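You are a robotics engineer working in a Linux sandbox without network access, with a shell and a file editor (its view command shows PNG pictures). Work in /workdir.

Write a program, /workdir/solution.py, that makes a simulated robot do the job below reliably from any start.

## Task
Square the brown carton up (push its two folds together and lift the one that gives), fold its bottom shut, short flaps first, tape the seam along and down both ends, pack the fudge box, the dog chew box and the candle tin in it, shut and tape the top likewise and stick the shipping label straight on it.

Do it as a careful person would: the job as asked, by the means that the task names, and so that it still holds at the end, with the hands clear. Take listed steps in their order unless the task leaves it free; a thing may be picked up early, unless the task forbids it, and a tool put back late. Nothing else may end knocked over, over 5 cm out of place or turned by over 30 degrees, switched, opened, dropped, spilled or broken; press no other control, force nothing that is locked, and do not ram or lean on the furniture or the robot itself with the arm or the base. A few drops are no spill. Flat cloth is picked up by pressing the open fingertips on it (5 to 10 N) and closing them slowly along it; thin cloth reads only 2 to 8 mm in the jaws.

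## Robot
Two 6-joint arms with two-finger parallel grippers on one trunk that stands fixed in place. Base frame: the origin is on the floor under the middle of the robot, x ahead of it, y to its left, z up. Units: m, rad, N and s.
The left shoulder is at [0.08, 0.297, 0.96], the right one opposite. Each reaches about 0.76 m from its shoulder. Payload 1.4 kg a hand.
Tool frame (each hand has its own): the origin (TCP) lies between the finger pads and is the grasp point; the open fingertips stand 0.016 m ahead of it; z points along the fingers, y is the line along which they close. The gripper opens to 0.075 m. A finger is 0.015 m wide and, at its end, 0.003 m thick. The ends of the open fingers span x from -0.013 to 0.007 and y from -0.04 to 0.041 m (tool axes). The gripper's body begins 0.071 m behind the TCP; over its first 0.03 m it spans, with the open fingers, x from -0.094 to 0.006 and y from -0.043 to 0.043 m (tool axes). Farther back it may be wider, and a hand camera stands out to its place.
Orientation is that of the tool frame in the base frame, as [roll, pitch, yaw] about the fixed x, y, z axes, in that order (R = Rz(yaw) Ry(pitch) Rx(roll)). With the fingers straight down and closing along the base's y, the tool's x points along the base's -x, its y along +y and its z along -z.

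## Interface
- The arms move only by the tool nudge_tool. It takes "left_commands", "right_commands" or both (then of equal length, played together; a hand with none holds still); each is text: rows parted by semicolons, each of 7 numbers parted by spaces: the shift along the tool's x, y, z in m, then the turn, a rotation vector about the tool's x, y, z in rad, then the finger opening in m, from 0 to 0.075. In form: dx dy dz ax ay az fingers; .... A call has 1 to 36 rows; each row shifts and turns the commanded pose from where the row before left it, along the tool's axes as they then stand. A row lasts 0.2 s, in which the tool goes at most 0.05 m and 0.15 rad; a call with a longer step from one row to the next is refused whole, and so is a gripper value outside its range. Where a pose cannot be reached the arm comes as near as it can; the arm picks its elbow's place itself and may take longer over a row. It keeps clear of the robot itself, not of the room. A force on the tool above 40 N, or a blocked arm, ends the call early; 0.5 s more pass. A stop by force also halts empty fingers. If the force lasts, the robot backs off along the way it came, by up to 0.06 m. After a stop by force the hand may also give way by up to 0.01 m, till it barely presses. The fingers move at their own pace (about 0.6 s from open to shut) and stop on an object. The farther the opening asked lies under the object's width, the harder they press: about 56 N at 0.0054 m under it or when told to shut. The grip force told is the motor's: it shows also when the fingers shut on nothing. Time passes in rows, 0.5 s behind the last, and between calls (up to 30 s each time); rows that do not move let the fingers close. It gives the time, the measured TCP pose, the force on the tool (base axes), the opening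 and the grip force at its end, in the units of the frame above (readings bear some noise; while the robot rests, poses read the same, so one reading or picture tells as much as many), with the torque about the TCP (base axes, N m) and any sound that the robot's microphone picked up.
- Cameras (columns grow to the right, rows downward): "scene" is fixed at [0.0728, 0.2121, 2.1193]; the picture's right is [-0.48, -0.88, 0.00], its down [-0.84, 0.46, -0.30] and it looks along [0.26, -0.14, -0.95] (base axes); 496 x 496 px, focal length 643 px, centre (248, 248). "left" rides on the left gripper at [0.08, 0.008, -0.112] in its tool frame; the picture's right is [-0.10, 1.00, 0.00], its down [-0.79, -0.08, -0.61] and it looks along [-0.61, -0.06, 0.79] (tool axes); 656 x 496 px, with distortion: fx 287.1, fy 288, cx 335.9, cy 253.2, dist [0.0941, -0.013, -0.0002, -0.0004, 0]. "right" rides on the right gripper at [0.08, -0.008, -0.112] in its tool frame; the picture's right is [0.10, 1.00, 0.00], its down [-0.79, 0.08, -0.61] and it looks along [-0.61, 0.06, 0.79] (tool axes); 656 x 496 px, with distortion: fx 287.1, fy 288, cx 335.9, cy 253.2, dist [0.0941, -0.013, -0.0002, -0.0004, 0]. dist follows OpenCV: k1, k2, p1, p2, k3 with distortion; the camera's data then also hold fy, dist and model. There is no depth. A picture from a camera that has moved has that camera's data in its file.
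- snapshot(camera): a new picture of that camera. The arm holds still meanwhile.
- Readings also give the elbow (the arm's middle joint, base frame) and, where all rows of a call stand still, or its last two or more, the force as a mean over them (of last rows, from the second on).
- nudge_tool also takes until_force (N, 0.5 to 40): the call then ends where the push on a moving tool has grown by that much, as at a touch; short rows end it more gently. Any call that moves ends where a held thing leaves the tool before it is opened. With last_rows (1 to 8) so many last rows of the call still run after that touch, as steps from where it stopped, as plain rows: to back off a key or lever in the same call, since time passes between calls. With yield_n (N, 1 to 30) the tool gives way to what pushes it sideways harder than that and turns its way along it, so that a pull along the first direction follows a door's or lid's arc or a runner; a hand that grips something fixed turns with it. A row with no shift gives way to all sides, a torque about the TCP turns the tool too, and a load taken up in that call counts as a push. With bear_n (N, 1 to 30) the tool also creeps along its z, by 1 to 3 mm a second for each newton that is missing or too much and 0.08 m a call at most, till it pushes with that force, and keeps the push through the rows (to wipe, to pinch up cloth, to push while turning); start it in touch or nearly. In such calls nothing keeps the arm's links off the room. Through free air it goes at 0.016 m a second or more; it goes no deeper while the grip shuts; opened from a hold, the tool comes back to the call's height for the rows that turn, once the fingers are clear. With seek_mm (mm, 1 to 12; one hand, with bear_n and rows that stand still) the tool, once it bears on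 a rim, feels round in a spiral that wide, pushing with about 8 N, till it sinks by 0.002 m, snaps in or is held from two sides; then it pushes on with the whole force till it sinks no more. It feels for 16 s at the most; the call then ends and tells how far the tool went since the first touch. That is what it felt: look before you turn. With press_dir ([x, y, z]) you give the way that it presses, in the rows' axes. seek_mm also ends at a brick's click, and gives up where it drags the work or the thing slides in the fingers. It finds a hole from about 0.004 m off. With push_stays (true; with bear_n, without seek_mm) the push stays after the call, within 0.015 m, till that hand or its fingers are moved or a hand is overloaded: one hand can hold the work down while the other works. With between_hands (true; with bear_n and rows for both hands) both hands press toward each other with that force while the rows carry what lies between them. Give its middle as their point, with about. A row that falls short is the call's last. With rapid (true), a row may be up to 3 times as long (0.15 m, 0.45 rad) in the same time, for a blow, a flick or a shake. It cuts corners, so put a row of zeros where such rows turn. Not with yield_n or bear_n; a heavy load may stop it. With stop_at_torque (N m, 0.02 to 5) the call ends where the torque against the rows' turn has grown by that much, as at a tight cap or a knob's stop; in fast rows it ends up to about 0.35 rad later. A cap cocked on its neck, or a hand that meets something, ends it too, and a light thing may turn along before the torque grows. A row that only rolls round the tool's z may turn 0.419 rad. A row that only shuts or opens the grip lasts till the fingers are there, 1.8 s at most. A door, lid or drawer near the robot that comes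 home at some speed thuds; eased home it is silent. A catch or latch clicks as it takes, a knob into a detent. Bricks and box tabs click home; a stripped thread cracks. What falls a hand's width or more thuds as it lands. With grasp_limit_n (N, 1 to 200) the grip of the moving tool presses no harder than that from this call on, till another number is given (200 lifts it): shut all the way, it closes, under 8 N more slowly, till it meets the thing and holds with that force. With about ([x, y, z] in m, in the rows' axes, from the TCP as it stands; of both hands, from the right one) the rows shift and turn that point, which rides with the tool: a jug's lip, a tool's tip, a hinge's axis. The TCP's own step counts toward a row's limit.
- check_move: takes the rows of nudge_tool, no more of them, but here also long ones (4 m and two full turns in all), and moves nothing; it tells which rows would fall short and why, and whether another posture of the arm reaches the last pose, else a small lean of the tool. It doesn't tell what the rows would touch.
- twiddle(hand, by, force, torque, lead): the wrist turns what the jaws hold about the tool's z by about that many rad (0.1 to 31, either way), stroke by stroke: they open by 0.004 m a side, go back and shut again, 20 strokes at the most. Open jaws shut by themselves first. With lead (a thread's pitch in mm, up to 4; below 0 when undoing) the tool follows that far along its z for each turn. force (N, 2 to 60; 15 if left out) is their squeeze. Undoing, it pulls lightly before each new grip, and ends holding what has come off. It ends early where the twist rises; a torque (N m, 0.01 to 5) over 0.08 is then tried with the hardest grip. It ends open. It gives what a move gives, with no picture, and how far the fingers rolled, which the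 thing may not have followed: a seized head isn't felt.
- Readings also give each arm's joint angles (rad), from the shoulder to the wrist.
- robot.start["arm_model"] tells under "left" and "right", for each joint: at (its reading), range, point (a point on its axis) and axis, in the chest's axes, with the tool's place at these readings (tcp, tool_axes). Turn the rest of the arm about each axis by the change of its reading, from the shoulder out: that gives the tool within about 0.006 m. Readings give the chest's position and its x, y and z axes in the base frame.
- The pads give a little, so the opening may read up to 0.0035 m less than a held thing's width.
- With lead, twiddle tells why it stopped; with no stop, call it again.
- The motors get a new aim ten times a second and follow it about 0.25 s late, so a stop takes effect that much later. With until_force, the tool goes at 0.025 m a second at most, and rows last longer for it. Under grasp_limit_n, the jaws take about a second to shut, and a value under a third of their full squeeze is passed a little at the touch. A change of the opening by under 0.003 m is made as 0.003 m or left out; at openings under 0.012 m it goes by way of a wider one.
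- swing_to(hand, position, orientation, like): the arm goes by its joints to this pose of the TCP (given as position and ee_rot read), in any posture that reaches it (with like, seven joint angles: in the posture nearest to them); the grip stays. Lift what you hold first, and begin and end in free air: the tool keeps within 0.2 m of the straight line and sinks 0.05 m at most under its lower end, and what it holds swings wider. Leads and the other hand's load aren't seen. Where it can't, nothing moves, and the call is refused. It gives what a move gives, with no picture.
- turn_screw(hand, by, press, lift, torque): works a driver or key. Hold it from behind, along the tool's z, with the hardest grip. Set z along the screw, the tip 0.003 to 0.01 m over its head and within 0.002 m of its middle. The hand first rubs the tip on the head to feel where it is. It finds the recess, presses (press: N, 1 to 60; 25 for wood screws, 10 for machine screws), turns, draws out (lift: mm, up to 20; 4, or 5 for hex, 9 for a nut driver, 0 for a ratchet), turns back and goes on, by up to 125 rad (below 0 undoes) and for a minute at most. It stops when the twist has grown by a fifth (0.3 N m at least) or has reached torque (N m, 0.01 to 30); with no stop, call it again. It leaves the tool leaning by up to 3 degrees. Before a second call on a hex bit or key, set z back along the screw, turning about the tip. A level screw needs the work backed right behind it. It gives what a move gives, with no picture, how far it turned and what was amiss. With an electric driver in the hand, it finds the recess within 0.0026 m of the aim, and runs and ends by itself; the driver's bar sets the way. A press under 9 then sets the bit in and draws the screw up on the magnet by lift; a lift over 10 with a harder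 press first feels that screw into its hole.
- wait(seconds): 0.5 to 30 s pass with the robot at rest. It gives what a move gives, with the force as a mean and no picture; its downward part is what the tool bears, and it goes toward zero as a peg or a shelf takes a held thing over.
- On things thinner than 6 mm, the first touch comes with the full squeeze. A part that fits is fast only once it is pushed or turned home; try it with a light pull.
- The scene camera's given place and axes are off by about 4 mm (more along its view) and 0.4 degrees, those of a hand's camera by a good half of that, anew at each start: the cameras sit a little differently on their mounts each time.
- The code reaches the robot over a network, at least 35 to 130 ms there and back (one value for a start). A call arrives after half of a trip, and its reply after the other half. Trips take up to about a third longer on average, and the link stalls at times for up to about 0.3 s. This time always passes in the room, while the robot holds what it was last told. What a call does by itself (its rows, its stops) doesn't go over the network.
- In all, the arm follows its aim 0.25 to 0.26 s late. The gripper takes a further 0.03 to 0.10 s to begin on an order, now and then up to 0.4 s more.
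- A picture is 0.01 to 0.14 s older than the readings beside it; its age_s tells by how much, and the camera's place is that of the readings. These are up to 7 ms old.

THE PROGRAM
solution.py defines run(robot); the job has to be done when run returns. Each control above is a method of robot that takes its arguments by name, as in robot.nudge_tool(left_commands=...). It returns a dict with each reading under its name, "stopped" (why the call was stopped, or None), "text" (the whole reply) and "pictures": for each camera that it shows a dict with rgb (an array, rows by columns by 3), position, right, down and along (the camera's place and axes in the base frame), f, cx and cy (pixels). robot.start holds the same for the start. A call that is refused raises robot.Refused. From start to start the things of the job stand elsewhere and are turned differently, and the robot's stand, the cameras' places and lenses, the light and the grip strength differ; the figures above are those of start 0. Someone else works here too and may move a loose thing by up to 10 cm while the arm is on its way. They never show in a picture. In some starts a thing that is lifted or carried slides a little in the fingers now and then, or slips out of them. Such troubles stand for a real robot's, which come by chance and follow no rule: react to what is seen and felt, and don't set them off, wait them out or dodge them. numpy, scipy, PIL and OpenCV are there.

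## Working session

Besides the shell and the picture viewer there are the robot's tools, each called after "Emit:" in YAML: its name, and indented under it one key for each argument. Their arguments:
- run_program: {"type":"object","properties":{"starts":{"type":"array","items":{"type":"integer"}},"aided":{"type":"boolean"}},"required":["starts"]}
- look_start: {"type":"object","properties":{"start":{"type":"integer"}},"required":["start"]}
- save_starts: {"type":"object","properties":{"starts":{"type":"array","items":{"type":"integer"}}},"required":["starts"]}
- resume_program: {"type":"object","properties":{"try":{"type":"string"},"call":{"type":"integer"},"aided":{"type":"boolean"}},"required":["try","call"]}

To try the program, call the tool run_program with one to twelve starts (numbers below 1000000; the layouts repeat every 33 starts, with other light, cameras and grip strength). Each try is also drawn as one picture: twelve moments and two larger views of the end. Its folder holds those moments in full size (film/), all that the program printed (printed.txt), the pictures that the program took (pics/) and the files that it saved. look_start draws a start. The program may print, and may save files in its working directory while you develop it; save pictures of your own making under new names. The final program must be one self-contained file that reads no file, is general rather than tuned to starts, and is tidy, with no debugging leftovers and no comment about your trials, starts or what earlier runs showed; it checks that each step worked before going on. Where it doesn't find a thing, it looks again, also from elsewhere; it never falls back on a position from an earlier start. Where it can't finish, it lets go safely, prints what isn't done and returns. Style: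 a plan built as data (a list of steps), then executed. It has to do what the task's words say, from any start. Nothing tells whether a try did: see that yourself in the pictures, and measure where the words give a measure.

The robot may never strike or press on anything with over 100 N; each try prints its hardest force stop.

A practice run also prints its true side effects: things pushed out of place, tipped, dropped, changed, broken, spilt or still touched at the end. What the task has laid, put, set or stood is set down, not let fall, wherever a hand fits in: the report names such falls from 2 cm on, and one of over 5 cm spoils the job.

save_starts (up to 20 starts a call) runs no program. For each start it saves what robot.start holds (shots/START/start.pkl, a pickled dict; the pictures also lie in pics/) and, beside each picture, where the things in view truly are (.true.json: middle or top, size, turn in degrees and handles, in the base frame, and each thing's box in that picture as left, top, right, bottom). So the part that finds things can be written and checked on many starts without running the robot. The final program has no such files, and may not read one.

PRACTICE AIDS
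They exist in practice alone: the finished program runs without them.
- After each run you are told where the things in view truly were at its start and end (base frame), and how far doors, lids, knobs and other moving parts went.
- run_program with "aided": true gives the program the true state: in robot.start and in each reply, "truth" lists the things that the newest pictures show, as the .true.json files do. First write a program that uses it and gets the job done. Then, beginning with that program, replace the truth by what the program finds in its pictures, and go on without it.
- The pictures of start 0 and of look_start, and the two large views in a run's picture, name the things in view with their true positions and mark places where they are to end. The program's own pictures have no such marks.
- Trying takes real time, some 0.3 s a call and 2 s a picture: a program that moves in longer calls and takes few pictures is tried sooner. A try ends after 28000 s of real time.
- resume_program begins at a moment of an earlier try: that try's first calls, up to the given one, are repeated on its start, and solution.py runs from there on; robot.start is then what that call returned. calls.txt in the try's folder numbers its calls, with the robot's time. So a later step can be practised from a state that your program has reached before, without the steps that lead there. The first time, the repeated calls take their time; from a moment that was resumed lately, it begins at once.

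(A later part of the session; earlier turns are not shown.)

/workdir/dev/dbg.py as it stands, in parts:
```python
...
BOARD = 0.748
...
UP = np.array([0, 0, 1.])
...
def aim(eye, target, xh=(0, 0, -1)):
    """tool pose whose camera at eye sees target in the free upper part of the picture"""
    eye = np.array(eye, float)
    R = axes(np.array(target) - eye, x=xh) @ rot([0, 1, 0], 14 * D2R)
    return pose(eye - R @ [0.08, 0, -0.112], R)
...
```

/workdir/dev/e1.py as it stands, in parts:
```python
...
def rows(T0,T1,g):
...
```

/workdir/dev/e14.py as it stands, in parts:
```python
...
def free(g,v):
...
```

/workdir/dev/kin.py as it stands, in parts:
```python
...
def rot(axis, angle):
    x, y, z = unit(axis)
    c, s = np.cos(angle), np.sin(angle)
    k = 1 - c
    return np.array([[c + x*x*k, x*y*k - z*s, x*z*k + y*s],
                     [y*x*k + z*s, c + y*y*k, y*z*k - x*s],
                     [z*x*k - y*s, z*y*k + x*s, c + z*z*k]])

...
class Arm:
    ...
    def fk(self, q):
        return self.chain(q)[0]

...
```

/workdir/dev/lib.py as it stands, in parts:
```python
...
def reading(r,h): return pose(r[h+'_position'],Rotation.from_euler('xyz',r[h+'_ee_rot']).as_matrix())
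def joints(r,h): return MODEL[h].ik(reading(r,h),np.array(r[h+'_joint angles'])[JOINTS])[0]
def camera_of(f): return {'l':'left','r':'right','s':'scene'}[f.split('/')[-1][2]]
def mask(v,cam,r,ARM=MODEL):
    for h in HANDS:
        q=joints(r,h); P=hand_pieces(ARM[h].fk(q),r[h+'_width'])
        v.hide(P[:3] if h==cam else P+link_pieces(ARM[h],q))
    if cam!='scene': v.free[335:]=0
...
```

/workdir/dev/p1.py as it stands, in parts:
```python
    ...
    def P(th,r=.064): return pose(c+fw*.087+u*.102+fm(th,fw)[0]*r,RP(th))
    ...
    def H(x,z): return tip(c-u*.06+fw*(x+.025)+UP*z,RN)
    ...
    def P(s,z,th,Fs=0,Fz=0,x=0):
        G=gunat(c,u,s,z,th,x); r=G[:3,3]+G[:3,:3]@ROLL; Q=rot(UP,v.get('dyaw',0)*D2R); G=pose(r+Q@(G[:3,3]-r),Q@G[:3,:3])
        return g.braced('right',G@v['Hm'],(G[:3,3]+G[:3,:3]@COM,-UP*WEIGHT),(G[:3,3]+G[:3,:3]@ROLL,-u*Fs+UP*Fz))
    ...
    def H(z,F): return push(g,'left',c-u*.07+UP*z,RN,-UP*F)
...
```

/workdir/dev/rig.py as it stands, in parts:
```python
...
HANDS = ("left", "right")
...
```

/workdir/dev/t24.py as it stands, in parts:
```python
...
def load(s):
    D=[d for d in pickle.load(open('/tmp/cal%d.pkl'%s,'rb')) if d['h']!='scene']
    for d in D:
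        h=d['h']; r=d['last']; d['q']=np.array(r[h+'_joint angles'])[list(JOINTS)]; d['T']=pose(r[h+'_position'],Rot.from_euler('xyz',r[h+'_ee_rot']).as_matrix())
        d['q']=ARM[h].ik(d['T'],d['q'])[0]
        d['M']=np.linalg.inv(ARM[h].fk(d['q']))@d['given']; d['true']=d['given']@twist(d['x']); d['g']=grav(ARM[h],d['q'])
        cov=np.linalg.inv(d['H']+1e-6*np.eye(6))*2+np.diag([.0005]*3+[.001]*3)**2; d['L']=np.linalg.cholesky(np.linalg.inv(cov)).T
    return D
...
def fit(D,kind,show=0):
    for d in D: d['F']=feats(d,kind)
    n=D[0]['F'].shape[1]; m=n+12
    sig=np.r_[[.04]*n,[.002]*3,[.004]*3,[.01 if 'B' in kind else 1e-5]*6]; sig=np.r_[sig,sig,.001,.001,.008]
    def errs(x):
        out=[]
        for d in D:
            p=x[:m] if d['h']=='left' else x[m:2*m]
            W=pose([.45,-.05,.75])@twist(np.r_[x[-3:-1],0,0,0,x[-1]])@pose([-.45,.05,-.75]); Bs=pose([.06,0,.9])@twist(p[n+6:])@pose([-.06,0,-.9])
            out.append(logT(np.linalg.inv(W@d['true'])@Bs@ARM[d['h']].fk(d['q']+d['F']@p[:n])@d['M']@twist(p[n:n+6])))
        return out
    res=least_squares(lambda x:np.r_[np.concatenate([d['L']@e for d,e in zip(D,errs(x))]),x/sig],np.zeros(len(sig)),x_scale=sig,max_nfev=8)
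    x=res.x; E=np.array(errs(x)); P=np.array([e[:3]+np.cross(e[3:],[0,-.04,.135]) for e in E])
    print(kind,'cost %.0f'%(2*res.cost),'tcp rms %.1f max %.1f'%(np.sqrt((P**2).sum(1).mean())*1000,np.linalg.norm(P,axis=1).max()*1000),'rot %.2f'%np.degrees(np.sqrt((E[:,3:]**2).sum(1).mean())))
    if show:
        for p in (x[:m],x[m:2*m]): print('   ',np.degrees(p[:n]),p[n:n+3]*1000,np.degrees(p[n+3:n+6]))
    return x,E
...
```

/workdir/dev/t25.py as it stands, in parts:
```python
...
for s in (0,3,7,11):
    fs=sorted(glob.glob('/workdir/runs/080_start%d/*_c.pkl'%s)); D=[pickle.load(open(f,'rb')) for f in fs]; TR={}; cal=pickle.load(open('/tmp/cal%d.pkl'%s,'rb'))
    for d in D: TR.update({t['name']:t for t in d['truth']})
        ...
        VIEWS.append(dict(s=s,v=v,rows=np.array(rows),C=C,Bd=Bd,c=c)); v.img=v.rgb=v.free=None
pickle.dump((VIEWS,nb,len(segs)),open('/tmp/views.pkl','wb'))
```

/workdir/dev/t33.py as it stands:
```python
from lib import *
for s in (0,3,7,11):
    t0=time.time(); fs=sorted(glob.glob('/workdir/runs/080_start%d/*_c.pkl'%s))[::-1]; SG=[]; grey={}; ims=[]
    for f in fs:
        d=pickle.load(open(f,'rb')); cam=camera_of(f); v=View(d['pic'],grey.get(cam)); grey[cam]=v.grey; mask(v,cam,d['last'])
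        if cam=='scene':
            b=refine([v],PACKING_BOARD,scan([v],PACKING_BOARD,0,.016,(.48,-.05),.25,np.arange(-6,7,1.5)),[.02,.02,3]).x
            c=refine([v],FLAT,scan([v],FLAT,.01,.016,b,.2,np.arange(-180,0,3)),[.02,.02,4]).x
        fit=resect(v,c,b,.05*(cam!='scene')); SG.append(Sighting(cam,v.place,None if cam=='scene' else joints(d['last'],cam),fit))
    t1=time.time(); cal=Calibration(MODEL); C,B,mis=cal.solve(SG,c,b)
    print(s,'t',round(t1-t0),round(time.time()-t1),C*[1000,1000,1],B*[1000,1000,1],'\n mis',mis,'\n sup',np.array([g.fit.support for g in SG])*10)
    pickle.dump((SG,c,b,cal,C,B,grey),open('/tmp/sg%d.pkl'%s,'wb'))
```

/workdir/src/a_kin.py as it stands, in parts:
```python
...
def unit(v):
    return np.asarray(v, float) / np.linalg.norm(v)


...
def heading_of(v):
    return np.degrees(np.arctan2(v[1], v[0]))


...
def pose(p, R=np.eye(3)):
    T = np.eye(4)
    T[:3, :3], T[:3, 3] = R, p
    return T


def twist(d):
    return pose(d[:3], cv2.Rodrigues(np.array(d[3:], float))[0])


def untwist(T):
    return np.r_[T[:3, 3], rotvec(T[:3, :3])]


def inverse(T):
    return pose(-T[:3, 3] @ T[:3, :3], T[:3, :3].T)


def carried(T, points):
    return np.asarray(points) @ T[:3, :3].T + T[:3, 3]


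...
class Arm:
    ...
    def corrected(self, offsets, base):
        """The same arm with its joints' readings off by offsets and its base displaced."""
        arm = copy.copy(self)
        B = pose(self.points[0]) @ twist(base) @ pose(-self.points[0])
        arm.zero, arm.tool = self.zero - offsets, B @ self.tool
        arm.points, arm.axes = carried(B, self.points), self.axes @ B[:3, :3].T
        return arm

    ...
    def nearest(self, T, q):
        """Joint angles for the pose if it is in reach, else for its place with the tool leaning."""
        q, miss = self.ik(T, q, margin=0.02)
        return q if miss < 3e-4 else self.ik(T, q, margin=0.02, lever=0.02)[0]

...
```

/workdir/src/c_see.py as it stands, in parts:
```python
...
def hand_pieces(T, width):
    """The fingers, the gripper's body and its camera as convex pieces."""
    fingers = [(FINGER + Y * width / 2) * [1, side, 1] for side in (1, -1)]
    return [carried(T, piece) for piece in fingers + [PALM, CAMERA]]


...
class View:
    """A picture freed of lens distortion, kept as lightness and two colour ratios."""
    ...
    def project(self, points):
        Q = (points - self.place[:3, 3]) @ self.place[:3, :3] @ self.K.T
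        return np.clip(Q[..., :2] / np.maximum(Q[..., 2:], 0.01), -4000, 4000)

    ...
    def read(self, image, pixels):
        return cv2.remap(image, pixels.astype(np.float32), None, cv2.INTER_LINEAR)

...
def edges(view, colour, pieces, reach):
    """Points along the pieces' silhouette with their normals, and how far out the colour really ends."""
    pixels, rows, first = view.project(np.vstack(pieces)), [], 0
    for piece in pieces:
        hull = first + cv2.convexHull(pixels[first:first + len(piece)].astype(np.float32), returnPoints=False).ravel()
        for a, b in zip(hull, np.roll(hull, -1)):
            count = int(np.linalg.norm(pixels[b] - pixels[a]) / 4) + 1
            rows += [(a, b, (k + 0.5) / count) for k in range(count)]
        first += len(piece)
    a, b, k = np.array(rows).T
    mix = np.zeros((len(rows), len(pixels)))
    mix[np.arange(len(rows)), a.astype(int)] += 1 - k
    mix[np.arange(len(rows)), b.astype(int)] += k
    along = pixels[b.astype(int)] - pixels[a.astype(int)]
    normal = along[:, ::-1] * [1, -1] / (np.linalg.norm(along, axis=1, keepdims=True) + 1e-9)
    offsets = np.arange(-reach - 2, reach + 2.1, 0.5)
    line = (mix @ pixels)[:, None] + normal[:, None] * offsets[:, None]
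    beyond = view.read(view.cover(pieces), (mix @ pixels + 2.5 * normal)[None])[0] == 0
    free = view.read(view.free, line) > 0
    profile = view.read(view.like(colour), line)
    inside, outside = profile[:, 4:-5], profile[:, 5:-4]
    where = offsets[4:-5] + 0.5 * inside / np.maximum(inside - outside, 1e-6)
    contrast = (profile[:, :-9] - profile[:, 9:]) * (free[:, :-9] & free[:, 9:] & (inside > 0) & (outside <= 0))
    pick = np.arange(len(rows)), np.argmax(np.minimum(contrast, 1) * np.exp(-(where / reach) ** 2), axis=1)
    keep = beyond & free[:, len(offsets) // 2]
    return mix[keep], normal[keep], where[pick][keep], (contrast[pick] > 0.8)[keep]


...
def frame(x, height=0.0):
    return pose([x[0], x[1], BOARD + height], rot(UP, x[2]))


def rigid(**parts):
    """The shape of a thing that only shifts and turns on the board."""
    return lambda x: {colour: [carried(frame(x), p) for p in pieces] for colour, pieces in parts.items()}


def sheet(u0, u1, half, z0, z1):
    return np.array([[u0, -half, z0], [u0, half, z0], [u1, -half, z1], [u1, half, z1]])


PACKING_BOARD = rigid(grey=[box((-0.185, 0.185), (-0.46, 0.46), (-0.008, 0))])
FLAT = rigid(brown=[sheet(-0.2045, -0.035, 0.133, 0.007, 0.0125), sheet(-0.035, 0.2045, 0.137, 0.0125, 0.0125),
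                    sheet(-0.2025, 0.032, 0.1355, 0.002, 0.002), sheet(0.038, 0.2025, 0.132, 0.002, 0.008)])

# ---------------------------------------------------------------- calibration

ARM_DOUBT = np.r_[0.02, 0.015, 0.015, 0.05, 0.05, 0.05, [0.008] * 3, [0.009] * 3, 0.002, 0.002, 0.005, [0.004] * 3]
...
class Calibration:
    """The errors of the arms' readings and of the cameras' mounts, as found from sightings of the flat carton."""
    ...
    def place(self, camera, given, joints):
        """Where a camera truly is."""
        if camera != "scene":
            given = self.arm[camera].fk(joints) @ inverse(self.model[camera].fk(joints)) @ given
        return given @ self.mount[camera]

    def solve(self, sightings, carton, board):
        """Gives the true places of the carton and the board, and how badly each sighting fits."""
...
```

```bash
cd /workdir/dev; cat > t34.py <<'E'
from lib import *
import t24
Q={h:[] for h in HANDS}
for r in ('053','054','055','058','060','063','076','079'):
    for f in glob.glob('/workdir/runs/%s_*/data.pkl'%r):
        for d in pickle.load(open(f,'rb')):
            for h in HANDS:
                q=joints(d['last'],h)
                if MODEL[h].fk(q)[2,3]<1.02 and all(abs(q-p).max()>.15 for p in Q[h]): Q[h].append(q)
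print({h:len(Q[h]) for h in Q}); pickle.dump(Q,open('/tmp/Q.pkl','wb'))
def tcp(cal,C): return np.array([(inverse(frame(C))@cal.arm[h].fk(q))[:3,3] for h in HANDS for q in Q[h]])
def rep(tag,A,B): e=np.linalg.norm(A-B,axis=1)*1000; print(tag,'rms %.1f max %.1f'%(np.sqrt((e**2).mean()),e.max()),(A-B).mean(0)*1000,end=' | ')
rng=np.random.default_rng(0)
for s in (0,3,7,11):
    SG,c,b,cal,C,B,grey=pickle.load(open('/tmp/sg%d.pkl'%s,'rb')); ref=tcp(cal,C)
    D=t24.load(s+100); x,E=t24.fit(D,'oB'); Ct=[w for w in pickle.load(open('/tmp/views.pkl','rb'))[0] if w['s']==s][0]['C']@pose([.205,0,0])
    W=pose([.45,-.05,.75])@twist(np.r_[x[-3:-1],0,0,0,x[-1]])@pose([-.45,.05,-.75])
    A=np.array([(inverse(W@Ct)@pose([.06,0,.9])@twist(p[12:18])@pose([-.06,0,-.9])@MODEL[h].fk(q+p[:6]))[:3,3] for h,p in zip(HANDS,(x[:18],x[18:36])) for q in Q[h]])
    rep('vs t24',ref,A); print()
    for n in (4,4,6,6):
        sub=[SG[0]]+[SG[1+i] for i in rng.choice(13,n,replace=False)]+[SG[14+i] for i in rng.choice(13,n,replace=False)]
        k=Calibration(MODEL); C2,B2,mis=k.solve(sub,c,b); rep(n,tcp(k,C2),A)
    print()
E
python3 t34.py
```

```text
{'left': 49, 'right': 53}
oB cost 123 tcp rms 0.9 max 2.1 rot 0.15
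vs t24 rms 2.7 max 4.6 [-1.5  0.7  1.1] | 
4 rms 3.2 max 5.5 [-2.   1.2 -0.7] | 4 rms 2.8 max 5.0 [-1.5  0.9  0.8] | 6 rms 2.7 max 4.5 [-1.3  0.7  0.2] | 6 rms 3.3 max 6.6 [-1.6 -0.1  1. ] | 
oB cost 123 tcp rms 0.9 max 2.0 rot 0.14
vs t24 rms 2.6 max 5.4 [-0.7  0.   1. ] | 
4 rms 3.5 max 5.6 [-2.5  1.2  0.1] | 4 rms 2.1 max 4.6 [-0.9  0.8 -0.2] | 6 rms 2.3 max 4.6 [-0.4 -0.1  1. ] | 6 rms 3.6 max 5.9 [-0.5  0.   1. ] | 
oB cost 95 tcp rms 0.9 max 2.0 rot 0.14
vs t24 rms 2.4 max 3.3 [-1.   1.4  0.7] | 
4 rms 3.2 max 5.8 [-1.5  1.8 -0.5] | 4 rms 5.5 max 9.3 [-2.6  3.5  1.4] | 6 rms 2.3 max 4.3 [-0.9  1.2  0.2] | 6 rms 2.6 max 4.4 [-1.1  0.5  0.9] | 
oB cost 116 tcp rms 1.0 max 2.6 rot 0.16
vs t24 rms 3.4 max 7.8 [-1.6  0.   1.6] | 
4 rms 3.5 max 7.4 [0.3 0.8 1.8] | 4 rms 3.3 max 5.6 [-0.8  0.8  2. ] | 6 rms 3.0 max 5.8 [-1.5  0.6  1.2] | 6 rms 3.9 max 8.5 [-1.9  0.3  1. ] | 
```

```bash
cd /workdir/dev; cat > t35.py <<'E'
from lib import *
V=pickle.load(open('/tmp/views.pkl','rb'))[0]; rows=[]; crops=[]
for s in (0,3,7,11):
    cal=pickle.load(open('/tmp/cal%d.pkl'%(s+100),'rb')); fs=sorted(glob.glob('/workdir/runs/080_start%d/*[lr]_c.pkl'%s)); w=[w for w in V if w['s']==s][0]; grey=pickle.load(open('/tmp/sg%d.pkl'%s,'rb'))[-1]
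    C=w['C']@pose([.205,0,0]); c=np.r_[C[:2,3],heading_of(C[:3,0])]; b=np.r_[w['Bd'][:2,3],heading_of(w['Bd'][:3,0])+90]
    for f,k in zip(fs,cal):
        d=pickle.load(open(f,'rb')); cam=camera_of(f); v=View(d['pic'],grey[cam]); mask(v,cam,d['last']); v.place=k['given']@twist(k['x'])
        for col,pieces,F in (('brown',FLAT(c)['brown'],frame(c)),('grey',PACKING_BOARD(b)['grey'],frame(b))):
            mix,n,off,hit=edges(v,col,pieces,4); P=carried(inverse(F),mix@np.vstack(pieces)); eye=carried(inverse(F),v.place[:3,3])
            for p,o in zip(P[hit],off[hit]):
                hx,hy=(.2025,.132) if col=='brown' else (.185,.46)
                side=(np.sign(p[0]),0) if abs(p[0])>hx-1e-4 and abs(p[1])<hy-.002 else (0,np.sign(p[1]))
                el=unit(eye-p)@[*side,0]; rows.append((col=='brown',*side,np.sign(p[0]+.035) if side[0]==0 and col=='brown' else 0,el,o,np.linalg.norm(eye-p),s))
R=np.array(rows,float)
for key in sorted({tuple(r[:4]) for r in R}):
    m=(R[:,:4]==key).all(1); out=[]
    for lo,hi in ((-1,-.7),(-.7,-.4),(-.4,0),(0,.3),(.3,.6),(.6,1)):
        k=m&(R[:,4]>=lo)&(R[:,4]<hi); out.append('%5.2f(%4d)'%(np.median(R[k,5]),k.sum()) if k.sum()>30 else ' '*11)
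    print([int(a) for a in key],*out)
E
python3 t35.py
```

```text
[0, -1, 0, 0]                          0.41(1410)  0.03( 876)                        
[0, 0, -1, 0]  0.33( 199)  0.55(  44)                                                
[0, 0, 1, 0]  0.27( 874)  0.18( 116)                                                
[0, 1, 0, 0]  0.73(3014)  0.72(4316)  0.74( 457)                                    
[1, -1, 0, 0] -0.44(1228) -1.33(1031) -0.33( 895)  0.99( 354) -1.83( 213)            
[1, 0, -1, -1]                          0.71(1314)  0.03( 683)  1.19( 127)  2.42(  32)
[1, 0, -1, 0]                                                                        
[1, 0, -1, 1]                         -0.42(1392) -0.39(1677)  1.36( 327)  2.01(  53)
[1, 0, 1, -1]  0.15(1192)  0.34(2185)  0.27(  43)                                    
[1, 0, 1, 0]                                                                        
[1, 0, 1, 1]  0.14(1786)  0.16(2412)  0.08( 140)                                    
[1, 1, 0, 0] -0.17( 977) -0.97( 587) -1.52( 751)  0.61( 249) -0.28( 370)            
```

```bash
cd /workdir/src && python3 - <<'E'
s=open('c_see.py').read()
a=s.index('    inside, outside = profile[:, 4:-5]'); b=s.index('    keep = beyond')
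s=s[:a]+'''    windows = np.lib.stride_tricks.sliding_window_view(profile, 10, axis=1)
    contrast = windows[..., 0] - windows[..., 9]
    where = offsets[:-9] + 0.5 * ((windows.sum(-1) - 10 * windows[..., 9]) / np.maximum(contrast, 0.1) - 0.5)
    contrast = contrast * (free[:, :-9] & free[:, 9:] & (windows[..., 4] > 0) & (windows[..., 5] <= 0))
    pick = np.arange(len(rows)), np.argmax(np.minimum(contrast, 1) * np.exp(-(offsets[4:-5] / reach) ** 2), axis=1)
'''+s[b:]
a=s.index('FLAT = rigid'); b=s.index('# ---------------------------------------------------------------- calibration')
s=s[:a]+'''FLAT = rigid(brown=[sheet(-0.2015, -0.035, 0.1335, 0.007, 0.0125), sheet(-0.035, 0.2025, 0.137, 0.0125, 0.0125),
                    sheet(-0.2015, 0.032, 0.136, 0.002, 0.002), sheet(0.038, 0.2025, 0.132, 0.002, 0.008),
                    sheet(-0.205, 0.2055, 0.05, 0.006, 0.011)])


'''+s[b:]
open('c_see.py','w').write(s)
E
cd ../dev; python3 t35.py; python3 t33.py | grep -A0 mis; python3 t34.py | grep -v oB
```

```text
[0, -1, 0, 0]                          0.18(1410) -0.23( 876)                        
[0, 0, -1, 0]  0.11( 199)  0.47(  44)                                                
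[0, 0, 1, 0]  0.14( 874)  0.07( 116)                                                
[0, 1, 0, 0]  0.54(3014)  0.56(4316)  0.59( 457)                                    
[1, -1, 0, 0]  0.58( 498)  0.79( 399)  0.73( 379)  0.71( 116)  1.13(  39)            
[1, 0, -1, -1]                          0.26(1542)  0.52(1579)  0.67( 732)  0.77( 158)
[1, 0, -1, 0]                                                                        
[1, 0, -1, 1]                         -0.34(1447) -0.39(1686)  1.56( 334)  2.12(  53)
[1, 0, 0, -1]                                                                        
[1, 0, 1, -1]  0.24(1621)  0.30(3196)  0.80( 495)                                    
[1, 0, 1, 0]                                                                        
[1, 0, 1, 1]  0.31(1810)  0.33(2411)  0.27( 138)                                    
[1, 1, 0, 0]  0.84(1545)  1.12( 847)  0.83(1286) -0.55( 326)  0.69( 307)            
 mis [1.3 1.5 1.9 1.9 1.9 2.3 3.  3.4 1.9 2.2 1.6 1.6 2.1 2.6 1.8 2.7 3.8 2.2 4.4 2.4 2.  1.3 1.6 2.5 1.7 3.9 3. ] 
--
 mis [ 2.3  1.8  4.5  2.   2.8  1.5 11.   2.2  2.3  2.2  3.1  2.1  3.3  3.7  3.   1.5  2.8  2.4  1.6  2.7  2.6  2.3  1.9  3.1  2.9  1.2  2.3] 
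--
 mis [ 2.1 14.4  2.1  2.9  1.8  1.8  3.   3.4  2.2  1.8  1.5  1.6  3.5  1.7  4.6  3.3  3.4  3.4  1.5  6.9  2.1  2.1  2.   2.2  1.8  5.1  3.3] 
--
 mis [3.3 1.8 2.7 1.5 2.7 2.2 1.9 1.8 1.2 1.9 6.  3.7 2.4 4.8 2.5 3.4 3.3 2.9 2.8 2.7 3.2 3.6 2.9 4.5 3.7 2.8 2.9] 
{'left': 49, 'right': 53}
vs t24 rms 0.9 max 1.7 [-0.2  0.2  0.1] | 
4 rms 1.3 max 2.6 [-0.3 -0.4 -0.8] | 4 rms 1.9 max 3.3 [-0.5  1.  -0.8] | 6 rms 1.2 max 2.7 [-0.6  0.2 -0.5] | 6 rms 1.4 max 2.3 [-0.3 -0.4  0. ] | 
vs t24 rms 2.5 max 4.2 [ 0.1 -0.7  0.7] | 
4 rms 3.4 max 6.7 [-0.6  0.2  0.7] | 4 rms 3.9 max 7.6 [-1.4  1.1  0.3] | 6 rms 1.6 max 3.3 [-0.6 -0.8 -0.1] | 6 rms 1.8 max 3.8 [ 0.3 -1.1  0.3] | 
vs t24 rms 1.7 max 3.5 [0.  0.4 0.8] | 
4 rms 1.7 max 2.5 [0.4 1.  0.1] | 4 rms 4.1 max 7.0 [-0.8  2.8  1.6] | 6 rms 2.2 max 4.5 [ 0.  -1.4  0.1] | 6 rms 2.0 max 4.0 [-0.2  0.7  0.2] | 
vs t24 rms 1.4 max 2.5 [ 0.3 -0.4  0.9] | 
4 rms 3.4 max 8.0 [ 1.8  1.1 -0.4] | 4 rms 3.5 max 6.0 [ 1.2 -0.6  1.1] | 6 rms 2.1 max 3.7 [0.8 0.3 0.3] | 6 rms 2.7 max 4.8 [ 0.3 -0.5  0.2] | 
```

```bash
cd /workdir/src && python3 - <<'E'
s=open('c_see.py').read()
a=s.index('FLAT = rigid'); b=s.index('# ---------------------------------------------------------------- calibration')
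s=s[:a]+'''FLAT = rigid(brown=[sheet(-0.2023, -0.035, 0.1337, 0.007, 0.0125), sheet(-0.035, 0.2033, 0.1372, 0.0125, 0.0125),
                    sheet(-0.2023, 0.032, 0.1363, 0.002, 0.002), sheet(0.038, 0.2033, 0.1325, 0.002, 0.008),
                    sheet(-0.2055, 0.206, 0.05, 0.006, 0.011)])


'''+s[b:]
s=s.replace('box((-0.185, 0.185), (-0.46, 0.46)','box((-0.1853, 0.1853), (-0.46, 0.46)')
open('c_see.py','w').write(s)
E
cd ../dev; cat > t36.py <<'E'
from lib import *
import pickle
Q=pickle.load(open('/tmp/Q.pkl','rb')); d=pickle.load(open('/workdir/runs/080_start0/03l_c.pkl','rb')); v=View(d['pic']); mask(v,'left',d['last']); free=v.free.copy()
M=inverse(reading(d['last'],'left'))@v.place
def calpose(h,c,cand):
    ex,ey,ez,dy,roll=cand; S=SIDE[h]; eye=np.array([.43+.5*(c[0]-.45)+ex,S*ey+.5*c[1],ez]); tgt=np.array([c[0],c[1]+S*dy,BOARD]); dd=unit(tgt-eye)
    return aim(eye,tgt,rot(dd,S*roll)@-X)
def info(h,c,cand):
    T=calpose(h,c,cand); a=MODEL[h]; q,e=a.solve(T)
    P=np.vstack(hand_pieces(T,.075))
    if e>.02 or P[:,2].min()<.89 or (P[:,0].min()<.2 and P[:,2].min()<.93): return None
    q=a.nearest(T,q); T=a.fk(q); v.place=T@M; Js=[]; F=frame(c)
    eye=carried(inverse(F),v.place[:3,3])
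    for hx,hy,w in ((.203,.136,1),(.46,.185,.4)):
        for ax,sg in ((0,1),(0,-1),(1,1),(1,-1)):
            k=np.linspace(-1,1,200)[:,None]; n=np.eye(3)[ax]*sg; t=np.cross(UP,n); P=n*(hx,hy)[ax]+t*k*(hy,hx)[ax]
            if unit(eye-n*(hx,hy)[ax])@n>.25: continue
            P=carried(F,P); uv=v.project(P); ok=(v.read(free,uv[None])[0]>0)[:-1]; dl=np.diff(uv,axis=0); L=np.linalg.norm(dl,axis=1); nn=dl[:,::-1]*[1,-1]/(L[:,None]+1e-9)
            J=np.stack([((v.project(carried(v.place@inverse(twist(e))@inverse(v.place),P))-uv)[:-1]*nn).sum(1)/1e-5 for e in np.eye(6)*1e-5],1)
            if ok.sum()>5: Js.append((J*np.sqrt(L/4*.3*w*min(1,25/(L[ok].sum()/4)))[:,None])[ok])
    if not Js: return None
    J=np.vstack(Js); H=J.T@J; H=H@np.linalg.inv(np.eye(6)+np.diag(np.r_[[.0007]*3,[.0015]*3]**2)@H)
    G=np.stack([untwist(inverse(v.place)@a.corrected(p[:6],p[6:12]).fk(q)@M@twist(p[12:]))/1e-3 for p in np.diag(ARM_DOUBT)*1e-3],1)
    return G.T@H@G
CS=[np.array(c) for c in ((.38,-.09,-90),(.525,-.04,-90),(.525,-.17,-90),(.47,.04,-90),(.43,-.17,-90))]
CASES=[(h,c) for h in HANDS for c in CS]
PR={h:np.vstack([np.stack([(MODEL[h].corrected(p[:6],p[6:12]).fk(q)-MODEL[h].fk(q))[:3,3]/1e-3 for p in np.diag(ARM_DOUBT)*1e-3],1) for q in Q[h]]) for h in HANDS}
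rng=np.random.default_rng(1); C=[]
while len(C)<90:
    cand=(rng.choice([-.14,-.1,-.05,0,.05]),rng.choice([.0,.05,.1,.15,.2,.25,.3]),rng.choice([1.0,1.05,1.1,1.15,1.2]),rng.choice([-.05,0,.05,.1]),rng.choice([-135,-90,-45,0,45,90,135]))
    I=[]
    for h,c in CASES:
        I.append(info(h,c,cand))
        if I[-1] is None: break
    else: C.append((cand,np.array(I)))
def cost(A): return np.array([np.sqrt(3*np.mean(np.einsum('ij,jk,ik->i',PR[h],np.linalg.inv(a+np.eye(18)),PR[h]))) for (h,c),a in zip(CASES,A)])*1000
sel=[]
for n in range(7):
    sel.append(min(range(len(C)),key=lambda i:(cost(sum(C[j][1] for j in sel+[i]))**2).mean()))
    for k in range(len(sel)): sel[k]=min(range(len(C)),key=lambda i:(cost(sum(C[j][1] for j in sel[:k]+[i]+sel[k+1:]))**2).mean())
    print(n+1,cost(sum(C[j][1] for j in sel)))
    if n>=5: print([tuple(float(a) for a in C[j][0]) for j in sel])
E
time python3 t36.py
```

```text
1 [6.4 6.4 6.4 6.4 6.4 8.  7.6 7.5 7.9 7.7]
2 [4.2 4.4 4.4 4.4 4.2 5.1 5.  4.8 5.1 4.8]
3 [3.2 3.3 3.3 3.1 3.2 3.3 3.2 3.1 3.6 3.1]
4 [2.6 2.7 2.6 2.6 2.7 2.8 2.8 2.7 3.  2.7]
5 [2.2 2.3 2.3 2.3 2.2 2.6 2.6 2.6 2.8 2.5]
6 [2.  2.1 2.1 2.1 2.  2.4 2.4 2.4 2.6 2.3]
[(-0.14, 0.05, 1.05, 0.1, -45.0), (0.05, 0.1, 1.05, 0.1, -90.0), (-0.14, 0.3, 1.1, -0.05, -90.0), (-0.14, 0.15, 1.1, 0.0, 135.0), (-0.05, 0.15, 1.05, -0.05, -45.0), (-0.14, 0.2, 1.15, -0.05, 0.0)]
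7 [1.9 2.  2.  1.9 2.  2.1 2.2 2.1 2.4 2. ]
[(-0.14, 0.05, 1.05, 0.1, -45.0), (0.05, 0.1, 1.05, 0.1, -90.0), (-0.14, 0.3, 1.1, -0.05, -90.0), (-0.14, 0.15, 1.1, 0.0, 135.0), (-0.05, 0.15, 1.05, -0.05, -45.0), (-0.14, 0.2, 1.15, -0.05, 0.0), (-0.14, 0.3, 1.15, 0.1, 135.0)]
real	0m13.163s
user	0m13.273s
sys	0m0.064s
```

```bash
cd /workdir; ls; ls src dev | head -150
```

```text
L
__pycache__
dev
pics
runs
shots
solution.py
src
start0
v
dev:
_main.py
build.sh
dbg.py
e1.py
e10.py
e11.py
e12.py
e13.py
e14.py
e15.py
e16.py
e17.py
e18.py
e2.py
e3.py
e4.py
e5.py
e6.py
e7.py
e8.py
e9.py
geo.py
go.sh
kin.py
last.sh
lib.py
log.txt
mont.py
p1.py
p1_053.py
rig.py
t0.py
t1.py
t10.py
t11.py
t12.py
t13.py
t14.py
t15.py
t15lib.py
t16.py
t17.py
t18.py
t2.py
t20.py
t21.py
t22.py
t23.py
t24.py
t25.py
t26.py
t27.py
t28.py
t29.py
t3.py
t30.py
t31.py
t32.py
t33.py
t34.py
t35.py
t36.py
t4.py
t5.py
t6.py
t7.py
t8.py
t9.py
vis0.py

src:
a_kin.py
b_rig.py
c_see.py
```

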